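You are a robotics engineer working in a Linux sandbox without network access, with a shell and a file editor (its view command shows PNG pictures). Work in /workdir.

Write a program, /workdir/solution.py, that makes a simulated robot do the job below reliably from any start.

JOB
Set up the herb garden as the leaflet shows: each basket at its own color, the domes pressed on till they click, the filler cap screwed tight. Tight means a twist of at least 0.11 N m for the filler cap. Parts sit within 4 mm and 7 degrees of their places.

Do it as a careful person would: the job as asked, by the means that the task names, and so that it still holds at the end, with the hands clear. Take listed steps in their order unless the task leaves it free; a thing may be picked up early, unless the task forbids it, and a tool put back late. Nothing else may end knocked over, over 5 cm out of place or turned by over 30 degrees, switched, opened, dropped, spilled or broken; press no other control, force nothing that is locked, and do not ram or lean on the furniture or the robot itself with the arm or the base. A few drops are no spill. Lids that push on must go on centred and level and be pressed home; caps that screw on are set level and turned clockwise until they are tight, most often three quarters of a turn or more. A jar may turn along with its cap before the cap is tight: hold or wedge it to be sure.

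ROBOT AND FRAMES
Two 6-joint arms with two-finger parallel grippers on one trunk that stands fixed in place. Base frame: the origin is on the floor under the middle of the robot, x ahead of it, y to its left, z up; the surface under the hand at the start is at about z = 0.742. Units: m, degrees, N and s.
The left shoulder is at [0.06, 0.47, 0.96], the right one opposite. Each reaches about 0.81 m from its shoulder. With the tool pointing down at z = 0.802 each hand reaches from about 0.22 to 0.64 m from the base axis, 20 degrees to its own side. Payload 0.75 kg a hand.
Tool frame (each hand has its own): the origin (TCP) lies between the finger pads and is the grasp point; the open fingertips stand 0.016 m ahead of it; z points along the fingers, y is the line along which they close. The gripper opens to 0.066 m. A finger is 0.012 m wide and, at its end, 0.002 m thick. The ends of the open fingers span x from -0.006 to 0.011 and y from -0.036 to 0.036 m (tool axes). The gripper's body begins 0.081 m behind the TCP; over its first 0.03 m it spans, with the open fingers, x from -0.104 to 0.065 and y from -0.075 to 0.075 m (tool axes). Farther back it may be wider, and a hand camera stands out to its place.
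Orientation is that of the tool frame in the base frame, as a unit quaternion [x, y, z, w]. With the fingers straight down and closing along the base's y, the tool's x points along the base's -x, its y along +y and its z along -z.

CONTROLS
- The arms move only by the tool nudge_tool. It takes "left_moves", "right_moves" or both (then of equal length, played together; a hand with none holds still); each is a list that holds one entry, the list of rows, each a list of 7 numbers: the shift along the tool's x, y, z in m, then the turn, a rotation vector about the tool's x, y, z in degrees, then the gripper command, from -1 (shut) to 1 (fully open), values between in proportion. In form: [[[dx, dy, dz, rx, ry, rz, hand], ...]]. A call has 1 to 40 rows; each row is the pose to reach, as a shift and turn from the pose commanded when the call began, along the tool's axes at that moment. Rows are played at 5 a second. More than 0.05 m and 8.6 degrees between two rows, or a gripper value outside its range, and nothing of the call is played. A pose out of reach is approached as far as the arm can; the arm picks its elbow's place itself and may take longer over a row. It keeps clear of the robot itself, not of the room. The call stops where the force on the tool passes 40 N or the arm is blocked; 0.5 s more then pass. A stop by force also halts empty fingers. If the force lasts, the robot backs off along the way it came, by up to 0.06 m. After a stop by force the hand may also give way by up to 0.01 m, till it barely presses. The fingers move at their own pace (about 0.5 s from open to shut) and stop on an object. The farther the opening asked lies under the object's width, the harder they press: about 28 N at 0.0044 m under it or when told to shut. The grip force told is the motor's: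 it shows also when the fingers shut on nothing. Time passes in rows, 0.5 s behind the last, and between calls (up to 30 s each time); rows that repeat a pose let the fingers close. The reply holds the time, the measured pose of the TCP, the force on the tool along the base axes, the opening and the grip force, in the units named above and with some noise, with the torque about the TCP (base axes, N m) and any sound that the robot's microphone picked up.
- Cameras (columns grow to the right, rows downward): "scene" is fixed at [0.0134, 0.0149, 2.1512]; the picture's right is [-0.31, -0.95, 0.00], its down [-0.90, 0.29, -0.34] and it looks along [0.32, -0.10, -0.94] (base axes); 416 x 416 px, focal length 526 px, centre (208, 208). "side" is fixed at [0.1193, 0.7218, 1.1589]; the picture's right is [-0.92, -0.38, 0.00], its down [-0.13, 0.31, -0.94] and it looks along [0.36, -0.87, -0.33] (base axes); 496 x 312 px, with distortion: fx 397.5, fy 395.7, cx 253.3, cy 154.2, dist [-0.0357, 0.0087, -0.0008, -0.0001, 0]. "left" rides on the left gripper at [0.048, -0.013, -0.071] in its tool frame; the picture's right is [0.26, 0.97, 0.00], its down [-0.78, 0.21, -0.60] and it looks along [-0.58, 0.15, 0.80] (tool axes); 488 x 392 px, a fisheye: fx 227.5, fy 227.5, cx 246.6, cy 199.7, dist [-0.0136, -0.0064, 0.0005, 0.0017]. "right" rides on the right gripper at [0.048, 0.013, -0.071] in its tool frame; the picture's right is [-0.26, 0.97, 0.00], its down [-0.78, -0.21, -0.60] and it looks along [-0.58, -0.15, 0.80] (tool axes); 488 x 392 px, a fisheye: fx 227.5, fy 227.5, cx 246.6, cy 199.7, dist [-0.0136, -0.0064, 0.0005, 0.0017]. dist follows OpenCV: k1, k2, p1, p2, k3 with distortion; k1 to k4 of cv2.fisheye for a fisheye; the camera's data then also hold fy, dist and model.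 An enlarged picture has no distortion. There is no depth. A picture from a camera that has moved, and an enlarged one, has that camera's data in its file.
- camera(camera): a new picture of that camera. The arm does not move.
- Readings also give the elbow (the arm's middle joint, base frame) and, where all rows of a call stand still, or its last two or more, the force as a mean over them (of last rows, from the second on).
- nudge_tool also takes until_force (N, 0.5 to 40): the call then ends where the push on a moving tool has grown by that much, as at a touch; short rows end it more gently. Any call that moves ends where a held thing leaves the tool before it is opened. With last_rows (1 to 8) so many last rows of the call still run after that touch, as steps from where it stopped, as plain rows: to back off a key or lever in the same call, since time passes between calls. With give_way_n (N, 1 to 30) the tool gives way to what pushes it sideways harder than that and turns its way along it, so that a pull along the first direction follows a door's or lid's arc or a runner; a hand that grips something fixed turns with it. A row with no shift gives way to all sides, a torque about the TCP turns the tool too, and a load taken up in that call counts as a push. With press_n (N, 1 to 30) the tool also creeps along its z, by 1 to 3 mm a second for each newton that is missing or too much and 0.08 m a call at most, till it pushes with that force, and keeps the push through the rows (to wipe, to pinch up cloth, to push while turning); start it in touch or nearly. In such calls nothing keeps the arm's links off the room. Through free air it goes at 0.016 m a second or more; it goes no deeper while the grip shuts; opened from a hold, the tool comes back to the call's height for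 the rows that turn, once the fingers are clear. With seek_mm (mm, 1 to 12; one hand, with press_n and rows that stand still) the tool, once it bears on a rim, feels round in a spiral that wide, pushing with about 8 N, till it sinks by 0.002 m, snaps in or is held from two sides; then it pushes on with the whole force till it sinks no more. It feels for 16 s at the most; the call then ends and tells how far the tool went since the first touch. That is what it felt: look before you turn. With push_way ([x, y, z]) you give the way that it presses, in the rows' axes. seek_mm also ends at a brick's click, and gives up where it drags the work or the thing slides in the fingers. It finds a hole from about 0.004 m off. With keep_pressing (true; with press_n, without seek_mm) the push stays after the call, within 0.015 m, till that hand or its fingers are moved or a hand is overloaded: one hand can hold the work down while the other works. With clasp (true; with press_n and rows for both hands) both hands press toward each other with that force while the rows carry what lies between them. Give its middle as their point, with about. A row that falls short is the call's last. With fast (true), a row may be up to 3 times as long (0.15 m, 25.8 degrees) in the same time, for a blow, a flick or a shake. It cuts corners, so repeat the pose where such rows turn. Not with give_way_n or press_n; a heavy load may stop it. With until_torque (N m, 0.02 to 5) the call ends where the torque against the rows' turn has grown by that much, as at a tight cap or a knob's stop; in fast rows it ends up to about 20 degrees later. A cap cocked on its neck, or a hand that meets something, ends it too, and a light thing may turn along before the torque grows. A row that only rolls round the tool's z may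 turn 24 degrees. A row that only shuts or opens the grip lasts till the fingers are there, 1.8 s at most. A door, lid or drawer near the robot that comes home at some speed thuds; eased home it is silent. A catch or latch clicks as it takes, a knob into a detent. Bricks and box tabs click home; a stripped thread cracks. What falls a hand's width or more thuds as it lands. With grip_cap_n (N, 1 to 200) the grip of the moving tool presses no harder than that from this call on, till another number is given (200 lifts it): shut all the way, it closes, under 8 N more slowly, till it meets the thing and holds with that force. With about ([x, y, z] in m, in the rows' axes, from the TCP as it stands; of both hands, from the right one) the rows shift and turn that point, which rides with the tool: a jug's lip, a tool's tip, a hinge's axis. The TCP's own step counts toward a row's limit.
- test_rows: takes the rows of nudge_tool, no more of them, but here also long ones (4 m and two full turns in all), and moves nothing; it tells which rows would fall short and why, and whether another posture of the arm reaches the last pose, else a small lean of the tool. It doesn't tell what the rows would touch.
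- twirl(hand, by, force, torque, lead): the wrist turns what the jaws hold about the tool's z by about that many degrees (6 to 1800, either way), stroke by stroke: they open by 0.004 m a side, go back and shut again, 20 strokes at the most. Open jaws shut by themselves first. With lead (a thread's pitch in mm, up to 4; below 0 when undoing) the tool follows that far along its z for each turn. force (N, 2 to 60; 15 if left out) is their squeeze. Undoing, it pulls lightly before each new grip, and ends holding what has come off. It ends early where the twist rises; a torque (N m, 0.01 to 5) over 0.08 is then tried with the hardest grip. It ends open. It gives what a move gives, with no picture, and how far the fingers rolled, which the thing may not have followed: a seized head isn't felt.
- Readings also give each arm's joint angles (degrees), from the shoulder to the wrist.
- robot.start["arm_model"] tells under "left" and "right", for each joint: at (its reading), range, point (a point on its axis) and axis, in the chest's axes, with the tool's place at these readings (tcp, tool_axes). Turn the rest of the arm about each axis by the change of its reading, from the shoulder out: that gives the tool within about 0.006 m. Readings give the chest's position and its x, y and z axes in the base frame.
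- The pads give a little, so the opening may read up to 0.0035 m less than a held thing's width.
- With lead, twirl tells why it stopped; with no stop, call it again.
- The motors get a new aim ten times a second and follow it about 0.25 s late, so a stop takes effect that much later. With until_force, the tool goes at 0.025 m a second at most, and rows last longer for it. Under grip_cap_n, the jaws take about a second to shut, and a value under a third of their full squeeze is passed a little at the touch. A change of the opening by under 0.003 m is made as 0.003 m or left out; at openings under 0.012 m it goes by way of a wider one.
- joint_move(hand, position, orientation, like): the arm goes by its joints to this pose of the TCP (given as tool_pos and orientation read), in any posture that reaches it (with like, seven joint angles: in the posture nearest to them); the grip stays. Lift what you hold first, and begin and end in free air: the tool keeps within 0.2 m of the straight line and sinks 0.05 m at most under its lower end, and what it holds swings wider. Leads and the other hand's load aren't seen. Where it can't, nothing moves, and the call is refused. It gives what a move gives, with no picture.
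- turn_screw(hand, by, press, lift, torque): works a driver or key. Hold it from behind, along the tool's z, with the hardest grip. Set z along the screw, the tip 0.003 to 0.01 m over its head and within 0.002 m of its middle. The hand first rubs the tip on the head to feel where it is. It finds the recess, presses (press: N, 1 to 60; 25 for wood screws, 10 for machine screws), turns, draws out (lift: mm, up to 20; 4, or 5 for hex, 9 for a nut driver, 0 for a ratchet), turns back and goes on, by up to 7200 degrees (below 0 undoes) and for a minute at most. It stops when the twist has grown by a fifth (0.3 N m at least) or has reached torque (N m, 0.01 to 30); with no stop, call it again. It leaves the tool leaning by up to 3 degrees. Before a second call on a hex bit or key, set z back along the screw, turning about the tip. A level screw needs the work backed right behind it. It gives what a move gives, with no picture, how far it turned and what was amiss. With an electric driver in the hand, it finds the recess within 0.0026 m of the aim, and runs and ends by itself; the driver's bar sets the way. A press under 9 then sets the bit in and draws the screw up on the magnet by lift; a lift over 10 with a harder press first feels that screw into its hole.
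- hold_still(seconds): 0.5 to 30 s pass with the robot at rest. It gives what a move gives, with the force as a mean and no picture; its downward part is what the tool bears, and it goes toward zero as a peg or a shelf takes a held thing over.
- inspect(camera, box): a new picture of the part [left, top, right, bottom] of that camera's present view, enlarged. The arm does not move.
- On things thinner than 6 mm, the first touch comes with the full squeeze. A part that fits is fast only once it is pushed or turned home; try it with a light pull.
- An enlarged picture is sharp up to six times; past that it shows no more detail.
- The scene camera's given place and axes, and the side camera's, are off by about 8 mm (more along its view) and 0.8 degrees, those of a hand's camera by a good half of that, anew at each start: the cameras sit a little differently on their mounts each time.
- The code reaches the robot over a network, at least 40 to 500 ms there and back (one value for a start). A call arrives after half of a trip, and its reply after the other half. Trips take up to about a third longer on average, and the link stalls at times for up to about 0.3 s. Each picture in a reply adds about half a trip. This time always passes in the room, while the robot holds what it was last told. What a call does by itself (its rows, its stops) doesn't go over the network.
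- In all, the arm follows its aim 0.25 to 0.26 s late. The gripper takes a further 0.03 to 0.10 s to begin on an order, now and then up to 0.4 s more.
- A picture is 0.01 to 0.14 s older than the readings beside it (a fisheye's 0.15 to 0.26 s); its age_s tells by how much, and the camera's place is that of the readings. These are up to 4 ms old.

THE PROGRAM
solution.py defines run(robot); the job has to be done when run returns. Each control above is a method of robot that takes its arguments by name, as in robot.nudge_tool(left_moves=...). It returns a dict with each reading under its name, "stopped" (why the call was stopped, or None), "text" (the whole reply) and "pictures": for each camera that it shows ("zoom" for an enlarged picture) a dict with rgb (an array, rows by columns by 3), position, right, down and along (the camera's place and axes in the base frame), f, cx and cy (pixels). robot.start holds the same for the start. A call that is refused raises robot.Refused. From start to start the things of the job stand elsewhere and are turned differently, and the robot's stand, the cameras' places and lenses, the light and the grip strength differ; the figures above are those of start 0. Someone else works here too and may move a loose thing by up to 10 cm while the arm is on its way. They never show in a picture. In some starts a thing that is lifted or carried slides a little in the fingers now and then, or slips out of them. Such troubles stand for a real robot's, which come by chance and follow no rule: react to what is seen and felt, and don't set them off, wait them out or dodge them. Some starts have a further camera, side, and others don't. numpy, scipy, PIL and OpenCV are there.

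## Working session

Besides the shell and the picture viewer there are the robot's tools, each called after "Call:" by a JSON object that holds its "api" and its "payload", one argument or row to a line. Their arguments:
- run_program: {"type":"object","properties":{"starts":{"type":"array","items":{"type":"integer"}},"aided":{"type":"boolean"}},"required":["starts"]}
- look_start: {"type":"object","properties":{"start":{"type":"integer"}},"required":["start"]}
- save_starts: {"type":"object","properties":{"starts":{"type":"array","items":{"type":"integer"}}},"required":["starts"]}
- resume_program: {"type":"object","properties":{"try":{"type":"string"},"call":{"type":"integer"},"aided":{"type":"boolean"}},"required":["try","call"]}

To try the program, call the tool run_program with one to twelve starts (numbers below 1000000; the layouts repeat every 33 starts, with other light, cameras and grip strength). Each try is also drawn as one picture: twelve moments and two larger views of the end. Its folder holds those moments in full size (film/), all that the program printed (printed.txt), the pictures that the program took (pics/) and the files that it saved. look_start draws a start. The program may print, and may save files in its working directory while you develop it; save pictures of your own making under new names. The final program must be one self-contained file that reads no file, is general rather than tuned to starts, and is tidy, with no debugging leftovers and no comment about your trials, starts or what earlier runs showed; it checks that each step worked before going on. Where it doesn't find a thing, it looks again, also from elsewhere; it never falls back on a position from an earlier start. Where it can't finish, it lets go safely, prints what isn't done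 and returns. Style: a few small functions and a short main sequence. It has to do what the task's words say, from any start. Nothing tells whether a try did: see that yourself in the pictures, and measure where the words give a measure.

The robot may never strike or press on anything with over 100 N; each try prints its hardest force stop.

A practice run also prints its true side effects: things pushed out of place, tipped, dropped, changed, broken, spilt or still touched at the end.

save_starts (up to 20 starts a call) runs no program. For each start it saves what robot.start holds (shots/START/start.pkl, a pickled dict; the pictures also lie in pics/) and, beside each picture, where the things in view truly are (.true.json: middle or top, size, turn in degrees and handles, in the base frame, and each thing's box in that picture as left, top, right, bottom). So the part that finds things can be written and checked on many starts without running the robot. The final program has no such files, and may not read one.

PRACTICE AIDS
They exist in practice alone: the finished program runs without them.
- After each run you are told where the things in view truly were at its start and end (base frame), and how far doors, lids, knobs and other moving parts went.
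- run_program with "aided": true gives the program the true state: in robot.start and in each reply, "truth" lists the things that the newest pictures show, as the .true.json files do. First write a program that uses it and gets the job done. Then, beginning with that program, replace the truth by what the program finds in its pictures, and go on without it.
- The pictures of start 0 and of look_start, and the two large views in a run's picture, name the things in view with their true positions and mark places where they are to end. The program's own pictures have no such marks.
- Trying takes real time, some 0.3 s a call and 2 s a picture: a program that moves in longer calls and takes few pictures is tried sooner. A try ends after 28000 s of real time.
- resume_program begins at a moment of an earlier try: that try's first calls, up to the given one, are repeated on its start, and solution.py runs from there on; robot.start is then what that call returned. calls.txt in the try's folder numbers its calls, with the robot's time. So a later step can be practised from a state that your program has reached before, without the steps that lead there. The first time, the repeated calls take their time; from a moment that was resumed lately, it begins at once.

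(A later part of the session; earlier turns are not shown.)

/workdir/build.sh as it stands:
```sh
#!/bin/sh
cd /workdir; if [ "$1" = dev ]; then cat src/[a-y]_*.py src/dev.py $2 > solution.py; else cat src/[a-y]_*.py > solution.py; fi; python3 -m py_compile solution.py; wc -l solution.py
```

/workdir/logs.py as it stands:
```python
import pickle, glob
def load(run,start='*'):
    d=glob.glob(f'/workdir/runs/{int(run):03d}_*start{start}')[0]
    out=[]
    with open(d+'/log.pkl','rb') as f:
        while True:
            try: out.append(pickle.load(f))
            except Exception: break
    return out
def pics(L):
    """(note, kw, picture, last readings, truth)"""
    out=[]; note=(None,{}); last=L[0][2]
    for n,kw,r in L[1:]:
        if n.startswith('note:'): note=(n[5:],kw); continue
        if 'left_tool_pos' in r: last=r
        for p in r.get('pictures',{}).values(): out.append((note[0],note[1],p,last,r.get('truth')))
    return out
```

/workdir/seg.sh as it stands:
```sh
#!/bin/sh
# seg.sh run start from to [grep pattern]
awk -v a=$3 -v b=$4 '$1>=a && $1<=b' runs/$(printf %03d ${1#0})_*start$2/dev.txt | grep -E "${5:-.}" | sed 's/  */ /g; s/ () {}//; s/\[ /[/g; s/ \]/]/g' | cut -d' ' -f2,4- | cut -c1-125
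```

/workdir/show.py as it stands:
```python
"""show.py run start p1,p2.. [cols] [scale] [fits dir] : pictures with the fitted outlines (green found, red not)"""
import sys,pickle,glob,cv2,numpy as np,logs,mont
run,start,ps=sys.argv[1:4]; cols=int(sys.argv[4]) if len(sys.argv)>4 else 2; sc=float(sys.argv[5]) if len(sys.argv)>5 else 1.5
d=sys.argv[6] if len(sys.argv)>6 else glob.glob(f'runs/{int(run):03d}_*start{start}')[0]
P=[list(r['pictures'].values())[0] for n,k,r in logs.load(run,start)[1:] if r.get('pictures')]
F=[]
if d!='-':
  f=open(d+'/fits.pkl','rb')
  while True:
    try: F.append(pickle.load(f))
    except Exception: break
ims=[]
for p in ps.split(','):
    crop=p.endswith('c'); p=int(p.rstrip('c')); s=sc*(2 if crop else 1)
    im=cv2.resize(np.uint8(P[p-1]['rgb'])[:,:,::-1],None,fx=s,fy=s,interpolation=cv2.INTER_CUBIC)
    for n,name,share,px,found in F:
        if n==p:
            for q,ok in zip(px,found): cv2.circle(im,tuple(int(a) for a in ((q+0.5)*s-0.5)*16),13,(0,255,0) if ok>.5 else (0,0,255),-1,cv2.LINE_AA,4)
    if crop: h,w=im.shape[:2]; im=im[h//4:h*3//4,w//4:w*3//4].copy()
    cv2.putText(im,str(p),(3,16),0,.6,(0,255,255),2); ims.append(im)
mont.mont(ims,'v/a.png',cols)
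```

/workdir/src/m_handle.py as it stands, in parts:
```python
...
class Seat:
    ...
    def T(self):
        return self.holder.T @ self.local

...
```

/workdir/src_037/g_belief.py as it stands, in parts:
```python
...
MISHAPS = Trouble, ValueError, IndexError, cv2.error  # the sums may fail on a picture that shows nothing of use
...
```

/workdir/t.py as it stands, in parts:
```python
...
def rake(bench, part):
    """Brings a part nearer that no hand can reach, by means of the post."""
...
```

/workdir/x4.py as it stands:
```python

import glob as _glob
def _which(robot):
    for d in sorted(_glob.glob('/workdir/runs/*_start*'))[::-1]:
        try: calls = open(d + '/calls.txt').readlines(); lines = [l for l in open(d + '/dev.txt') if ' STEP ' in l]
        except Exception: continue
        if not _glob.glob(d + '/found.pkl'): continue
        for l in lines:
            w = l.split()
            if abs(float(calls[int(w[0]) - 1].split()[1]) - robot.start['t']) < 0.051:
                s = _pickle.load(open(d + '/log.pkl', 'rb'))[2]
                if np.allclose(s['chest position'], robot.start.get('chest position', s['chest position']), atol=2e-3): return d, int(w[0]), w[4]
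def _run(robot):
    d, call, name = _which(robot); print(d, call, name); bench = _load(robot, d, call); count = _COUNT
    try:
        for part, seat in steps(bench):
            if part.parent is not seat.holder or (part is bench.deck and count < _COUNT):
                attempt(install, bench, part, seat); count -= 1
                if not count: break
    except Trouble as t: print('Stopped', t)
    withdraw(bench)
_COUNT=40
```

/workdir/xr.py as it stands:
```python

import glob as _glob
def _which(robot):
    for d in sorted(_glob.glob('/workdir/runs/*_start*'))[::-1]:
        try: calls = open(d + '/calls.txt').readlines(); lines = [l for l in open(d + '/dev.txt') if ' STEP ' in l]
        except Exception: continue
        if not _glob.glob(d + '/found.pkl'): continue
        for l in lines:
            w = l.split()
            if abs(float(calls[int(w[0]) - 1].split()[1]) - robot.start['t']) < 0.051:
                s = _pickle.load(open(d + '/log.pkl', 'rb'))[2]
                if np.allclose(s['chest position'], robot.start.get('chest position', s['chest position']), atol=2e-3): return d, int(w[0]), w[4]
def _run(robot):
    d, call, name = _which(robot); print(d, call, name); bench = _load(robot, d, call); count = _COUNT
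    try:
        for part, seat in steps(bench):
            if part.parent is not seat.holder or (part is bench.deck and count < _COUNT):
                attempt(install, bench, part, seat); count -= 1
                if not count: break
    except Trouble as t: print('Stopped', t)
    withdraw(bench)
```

View /workdir/v/a.png

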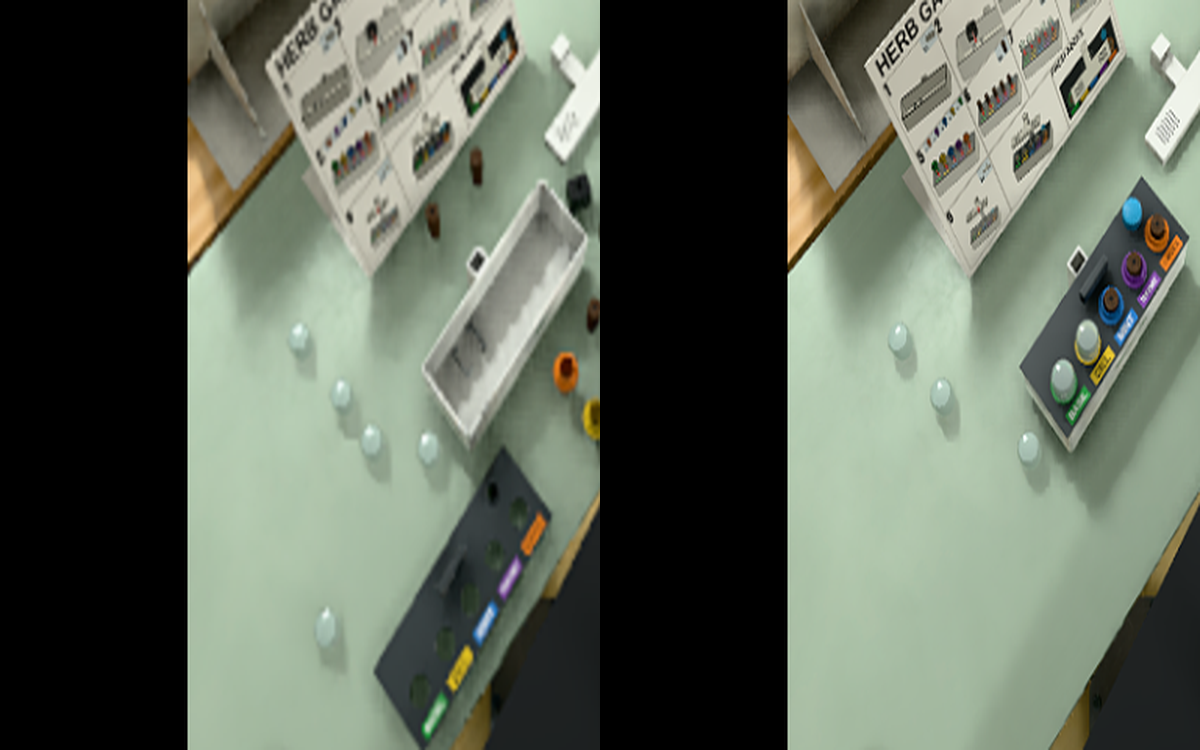

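```bash
cd /workdir && cat >> xr.py <<'EOF'
def left_to_right(parts):
    return sorted(parts, key=lambda part: (not isinstance(part.parent, Part), -part.T[1, 3]))
EOF
(cat xr.py; echo "_COUNT=40") > x4.py; ./build.sh dev x4.py; ./seg.sh 040 97 57 90 "travel|line|post|dome" | cut -c1-115
```

```text
2155 solution.py
57 p36 fit scene post 0.74 114 m 1.01 [0. -0.1 0.7 0. 0.4 -0.]
57 p36 FOUND post table [0.29 -0.13 0.75] [0. 1. -0.]
57 p36 PLAN post [0.29 -0.13] left tilt 40 width 0.022 stop None
58 p36 travel left [0.3 -0.1 0.81] miss [-1.77 1.52 -0.52] q [-58. 51. 66. -45. 48. 87.]
59 p37 fit left post 0.88 81 m 1.25 [1.3 0.2 1.6 -0.2 -0.6 -0.]
60 p37 line left miss [-0.04 -1.5 2.06] [-0.43 0.09 -0.03] F [-3.5, 6.2, 3.3] w 31.5 ()
61 p37 line left miss [0.77 0.22 0.66] [-0.05 -0.02 0.02] F [-4.8, 8.5, 3.4] w 31.5 0
62 p38 fit left post 0.90 93 m 1.40 [0.2 0. -0.9 -0.2 -0.1 0.]
65 p39 fit left post 0.88 90 m 1.46 [-1.8 -0.2 -0.2 0.2 0.8 -0.8]
65 p39 fit left dome 1.00 10 m 0.42 [-0. 0. -0.3 0. -0. -0.]
66 p39 travel left [0.65 0.09 0.8] miss [0.28 0.44 2.95] q [-33. 60. 50. -2. 30. 8.]
67 p40 fit left post 0.88 92 m 1.52 [0.2 -0.6 -0.8 0.4 -0.6 0.6]
68 p40 line left miss [0.03 1.41 -1.03] [0.27 -0.01 0.27] F [-10.9, 7.4, 4.1] w 21.0 0
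69 p40 line left miss [-2.16 2.48 -4.44] [0.42 0.31 0.] F [-7.3, 5.9, 2.5] w 21.0 0
72 p40 travel left [0.33 0.12 0.79] miss [1.7 -0.1 0.12] q [-36. 40. 95. -44. 64. 132.]
73 p41 fit left post 0.85 93 m 1.43 [-0. -0.7 0.1 -1. 0.1 0.5]
74 p41 line left miss [1.06 0.19 0.36] [-0.11 -0.23 0.17] F [-1.8, 2.3, 2.7] w 21.0 0
77 p42 fit left post 0.93 65 m 1.39 [0.7 1.3 1.1 0.3 0.2 -0.5]
78 p42 travel left [0.21 0.58 1.08] miss [0.58 -1.25 -1.12] q [35. -32. 116. 1. 97. 6.]
88 p52 fit scene dome 0.69 90 m 0.29 [6.2 -0.1 2.6 0. 9. 0.]
89 p52 travel right [0.57 -0.1 0.83] miss [0.03 -0.74 -5.49] q [37. 51. 56. -1. 53. 3.]
90 p53 fit right dome 0.85 103 m 0.77 [0.6 1.6 -0.3 0. 0.1 0.]
90 p53 FOUND dome table [0.63 -0.06 0.75] [-0. 0. 1.]
90 p53 PLAN dome [0.63 -0.06] right tilt 40 width 0.038 stop None
```

Call:
{"api": "resume_program", "payload": {
  "try": "037_start97",
  "call": 470
}}

```text
start 97: the program ran to its end; ended at 1372 s after 288 calls; force stops 0; side effects: none; picture: runs/041_start97/film.png
truly, at the start (base frame, m): herb garden tank middle [0.434, -0.236, 0.774], turned -93.0 degrees; garden pump middle [0.416, -0.438, 0.764], turned -123.0 degrees; herb garden deck middle [0.291, 0.029, 0.756], turned -93.0 degrees; green pod basket middle [0.23, -0.393, 0.766], turned 178.0 degrees; peat sponge middle [0.304, -0.327, 0.769], turned 69.0 degrees; yellow pod basket middle [0.234, -0.236, 0.766], turned -88.0 degrees; peat sponge middle [0.578, -0.34, 0.769], turned 58.0 degrees; blue pod basket middle [0.208, -0.467, 0.766], turned -82.0 degrees; peat sponge middle [0.594, -0.238, 0.769], turned -74.0 degrees; purple pod basket middle [0.228, -0.309, 0.766], turned -91.0 degrees; peat sponge middle [0.289, -0.665, 0.769],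 turned 152.0 degrees; orange pod basket middle [0.302, -0.245, 0.766], turned -39.0 degrees; peat sponge middle [0.35, -0.43, 0.769], turned -7.0 degrees; lamp post middle [0.255, -0.585, 0.749], turned -87.0 degrees; grow lamp middle [0.515, -0.567, 0.756], turned -93.0 degrees; filler cap middle [0.343, -0.479, 0.749], turned 162.0 degrees
truly, at the end (base frame, m): herb garden tank middle [0.434, -0.236, 0.774], turned -93.0 degrees; herb garden deck middle [0.423, -0.234, 0.816], turned -93.0 degrees; green pod basket middle [0.416, -0.12, 0.801], turned -137.0 degrees; peat sponge middle [0.413, -0.176, 0.807], turned 103.0 degrees; yellow pod basket middle [0.414, -0.176, 0.801], turned -41.0 degrees; peat sponge middle [0.41, -0.233, 0.807], turned 68.0 degrees; blue pod basket middle [0.411, -0.234, 0.801], turned -58.0 degrees; peat sponge middle [0.418, -0.119, 0.807], turned -49.0 degrees; purple pod basket middle [0.408, -0.29, 0.801], turned -66.0 degrees; peat sponge middle [0.405, -0.348, 0.807], turned -137.0 degrees; orange pod basket middle [0.405, -0.347, 0.801], turned -57.0 degrees; peat sponge middle [0.409, -0.289, 0.807], turned 17.0 degrees; lamp post middle [0.487, -0.24, 0.851], turned -93.0 degrees; grow lamp middle [0.439, -0.237, 0.918], turned -93.0 degrees; filler cap middle [0.45, -0.336, 0.82], turned 129.0 degrees; pod dome middle [0.416, -0.12, 0.831], turned 143.0 degrees
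/workdir/runs/037_start97 470 dome
dome: it is not where it was
```

```bash
cd /workdir
grep -E "FOUND|TROUBLE|PLAN" runs/041_start97/dev.txt | cut -c1-120;  ./seg.sh 040 97 244 249 "travel|line|dome|TEXT|grip" | cut -c1-135; grep -n "force on the tool" runs/035_start89/dev.txt | cut -c1-100
```

```text
  21  873 p16 FOUND post table [ 0.26 -0.59  0.75] [0. 1. 0.]
  21  873 p16 PLAN post [ 0.26 -0.59] right tilt 0 width 0.022 stop [ 0.29 -0.13]
  59  949 p37 FOUND post table [ 0.29 -0.13  0.75] [ 0.  1. -0.]
  59  949 p37 PLAN post [ 0.29 -0.13] left tilt 40 width 0.022 stop None
  90 1010 p53 FOUND dome table [ 0.64 -0.05  0.75] [-0. -0.  1.]
  90 1010 p53 PLAN dome [ 0.64 -0.05] right tilt 40 width 0.038 stop None
 120 1074 p63 PLAN dome [0.58 0.01] right tilt 40 width 0.038 stop None
 122 1079 p64 TROUBLE it is not where it was
 137 1101 p75 FOUND dome table [ 0.57 -0.01  0.76] [-0.  0.  1.]
 137 1101 p75 PLAN dome [ 0.57 -0.01] right tilt 30 width 0.038 stop None
 171 1158 p86 PLAN dome [ 0.43 -0.04] right tilt 0 width 0.038 stop None
 208 1223 p99 PLAN post [0.31 0.1 ] right tilt 20 width 0.022 stop None
 245 1289 p118 PLAN lamp [ 0.52 -0.57] right tilt -0 width 0.030600000000000002 stop None
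244 p142 fit right dome 0.71 68 m 0.36 [1.5 -0. -0.2 0. 0.6 0.]
244 p142 FOUND dome table [0.49 -0.34 0.76] [0. 1. -0.]
244 p142 PLAN dome [0.49 -0.36] right tilt -30 width 0.038 stop None
245 p142 travel right [0.49 -0.33 0.82] miss [-0.39 -2.16 6.66] q [23. 60. 47. -14. 112. -68.]
246 p143 fit right dome 0.83 53 m 0.41 [0.8 -0.1 2.1 0. -0.4 0.]
247 p143 TEXT stops so far: 1, the hardest at 47 N
247 p143 TEXT stopped in row 4 (right hand): the force on the tool passed its limit at 47 N (the readings are from after the 
248 p143 TEXT stops so far: 1, the hardest at 47 N
249 p143 TEXT stops so far: 1, the hardest at 47 N
265: 140  228 p68    TEXT stopped in row 3 (right hand): the force on the tool passed its limit at 4
266: 140  228 p68 TROUBLE stopped in row 3 (right hand): the force on the tool passed its limit at 4
```

```bash
cd /workdir && python3 shw.py 2 1.2 40:97:142,143 35:89:68; ./seg.sh 035 89 128 146 "travel|line|cap|TEXT|grip|twist|PLAN" | cut -c1-125; python3 - <<'EOF'
import logs
for run,s,r in ((40,97,range(245,249)),(35,89,range(137,142))):
    L=logs.load(run,s)
    for i in r:
        n,k,x=L[i]
        if 'right_tool_pos' in x: print(i,n,x['right_tool_pos'],x['right_wrist_force'],x['right_joint angles'],x['right_grip_width'])
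EOF
```

```text
128 p63 line right miss [-0.16 -1.02 -1.5] [-0.12 -0.09 -0.06] F [-1.3, -0.2, -3.6] w 32.2 (None,)
129 p64 fit right filler cap 0.97 50 m 1.26 [0. -0.1 0.1 -0.2 -0.1 0.]
130 p64 line right miss [0.43 -0.33 0.88] [0.12 0.09 -0.17] F [-0.8, -0.7, 2.8] w 32.3 (0,)
131 p65 fit right filler cap 0.99 51 m 1.25 [0. -0.2 -0. -0.8 -0.3 0.]
132 p65 grip (0.042300000000000004,) w 42.2 0.1
134 p66 fit right filler cap 0.95 61 m 1.24 [-0.3 -0.1 0.3 0.4 0.3 -0.]
135 p66 travel right [0.48 -0.18 0.88] miss [0.32 -0.44 0.05] q [31. 38. 68. 9. 77. -102.]
136 p67 fit right filler cap 0.93 62 m 1.20 [0.5 0.1 0.1 0. -0.2 0.]
137 p67 line right miss [0.34 0.01 1.49] [0.23 -0.09 -0.09] F [1.8, 1.1, 2.7] w 43.2 ()
138 p67 line right miss [0.49 -0.61 0.12] [0.15 -0.23 -0.03] F [1.9, 1.1, 1.7] w 43.2 0
139 p68 fit right filler cap 0.91 61 m 1.27 [0.2 -0.2 0.6 -0. -0. -0.]
140 p68 TEXT stops so far: 1, the hardest at 41 N
140 p68 TEXT stopped in row 3 (right hand): the force on the tool passed its limit at 41 N (the readings are from after the s
141 p68 TEXT stops so far: 1, the hardest at 41 N
141 p68 grip (0.0422,) w 42.2 0.1
142 p68 TEXT stops so far: 1, the hardest at 41 N
143 p68 TEXT stops so far: 1, the hardest at 41 N
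144 p68 TEXT stops so far: 1, the hardest at 41 N
144 p68 travel right [0.46 -0.24 0.88] miss [0.49 -0.48 0.27] q [19. 17. 111. 45. 38. -87.]
145 p69 fit right filler cap 0.96 63 m 1.19 [0.1 -0.1 0.5 0.6 0.2 -0.]
146 p69 TEXT stops so far: 1, the hardest at 41 N
146 p69 travel right [0.43 -0.22 0.88] miss [1.03 -1.72 -2.02] q [34. 11. 122. -0. 13. -4.]
245 nudge_tool [0.493, -0.3318, 0.8226] [2.1, 2.1, 18.6] [23.3, 59.8, 0.0, 47.0, -13.8, 112.2, -67.9] 0.066
247 nudge_tool [0.4908, -0.3304, 0.8252] [7.5, 4.6, 5.2] [23.5, 60.3, 0.0, 46.0, -13.9, 113.9, -69.5] 0.0552
248 nudge_tool [0.4944, -0.3293, 0.856] [8.1, 3.2, -3.4] [23.3, 57.1, 0.0, 45.4, -13.8, 115.7, -70.3] 0.048
137 nudge_tool [0.4815, -0.1792, 0.8552] [1.8, 1.1, 2.7] [31.2, 39.7, 0.0, 69.9, 9.0, 73.2, -102.9] 0.0432
138 nudge_tool [0.4815, -0.1798, 0.8289] [1.9, 1.1, 1.7] [31.2, 41.7, 0.0, 71.5, 9.1, 69.6, -103.6] 0.0432
140 nudge_tool [0.4797, -0.1791, 0.8277] [-2.8, -1.0, -1.4] [31.4, 41.8, 0.0, 71.6, 9.2, 69.7, -103.2] 0.0322
141 nudge_tool [0.4797, -0.1791, 0.8277] [-1.4, -0.4, 0.4] [31.4, 41.8, 0.0, 71.6, 9.2, 69.7, -103.7] 0.0422
```

View /workdir/v/a.png

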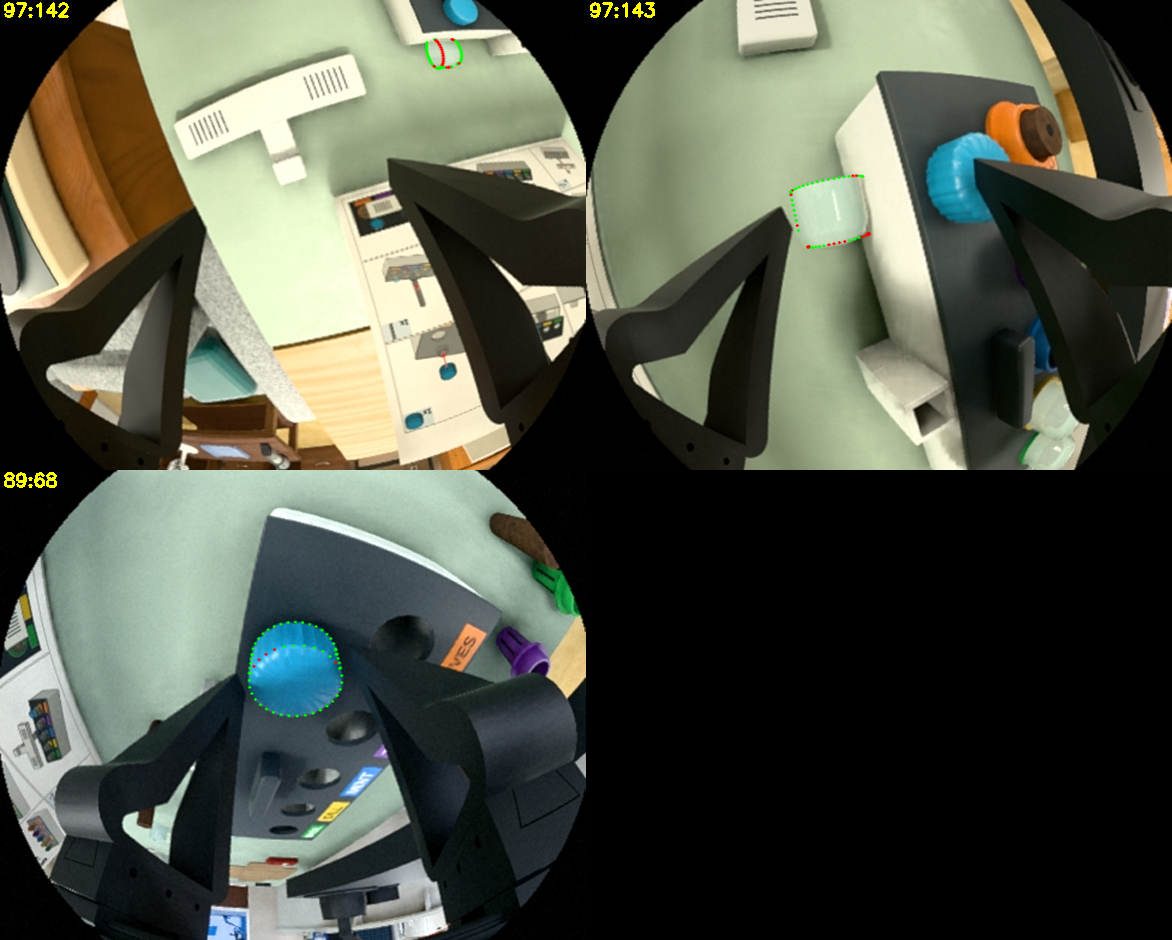

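```bash
cd /workdir && ./build.sh dev; rm -rf src_042; cp -r src src_042
```

```text
2131 solution.py
```

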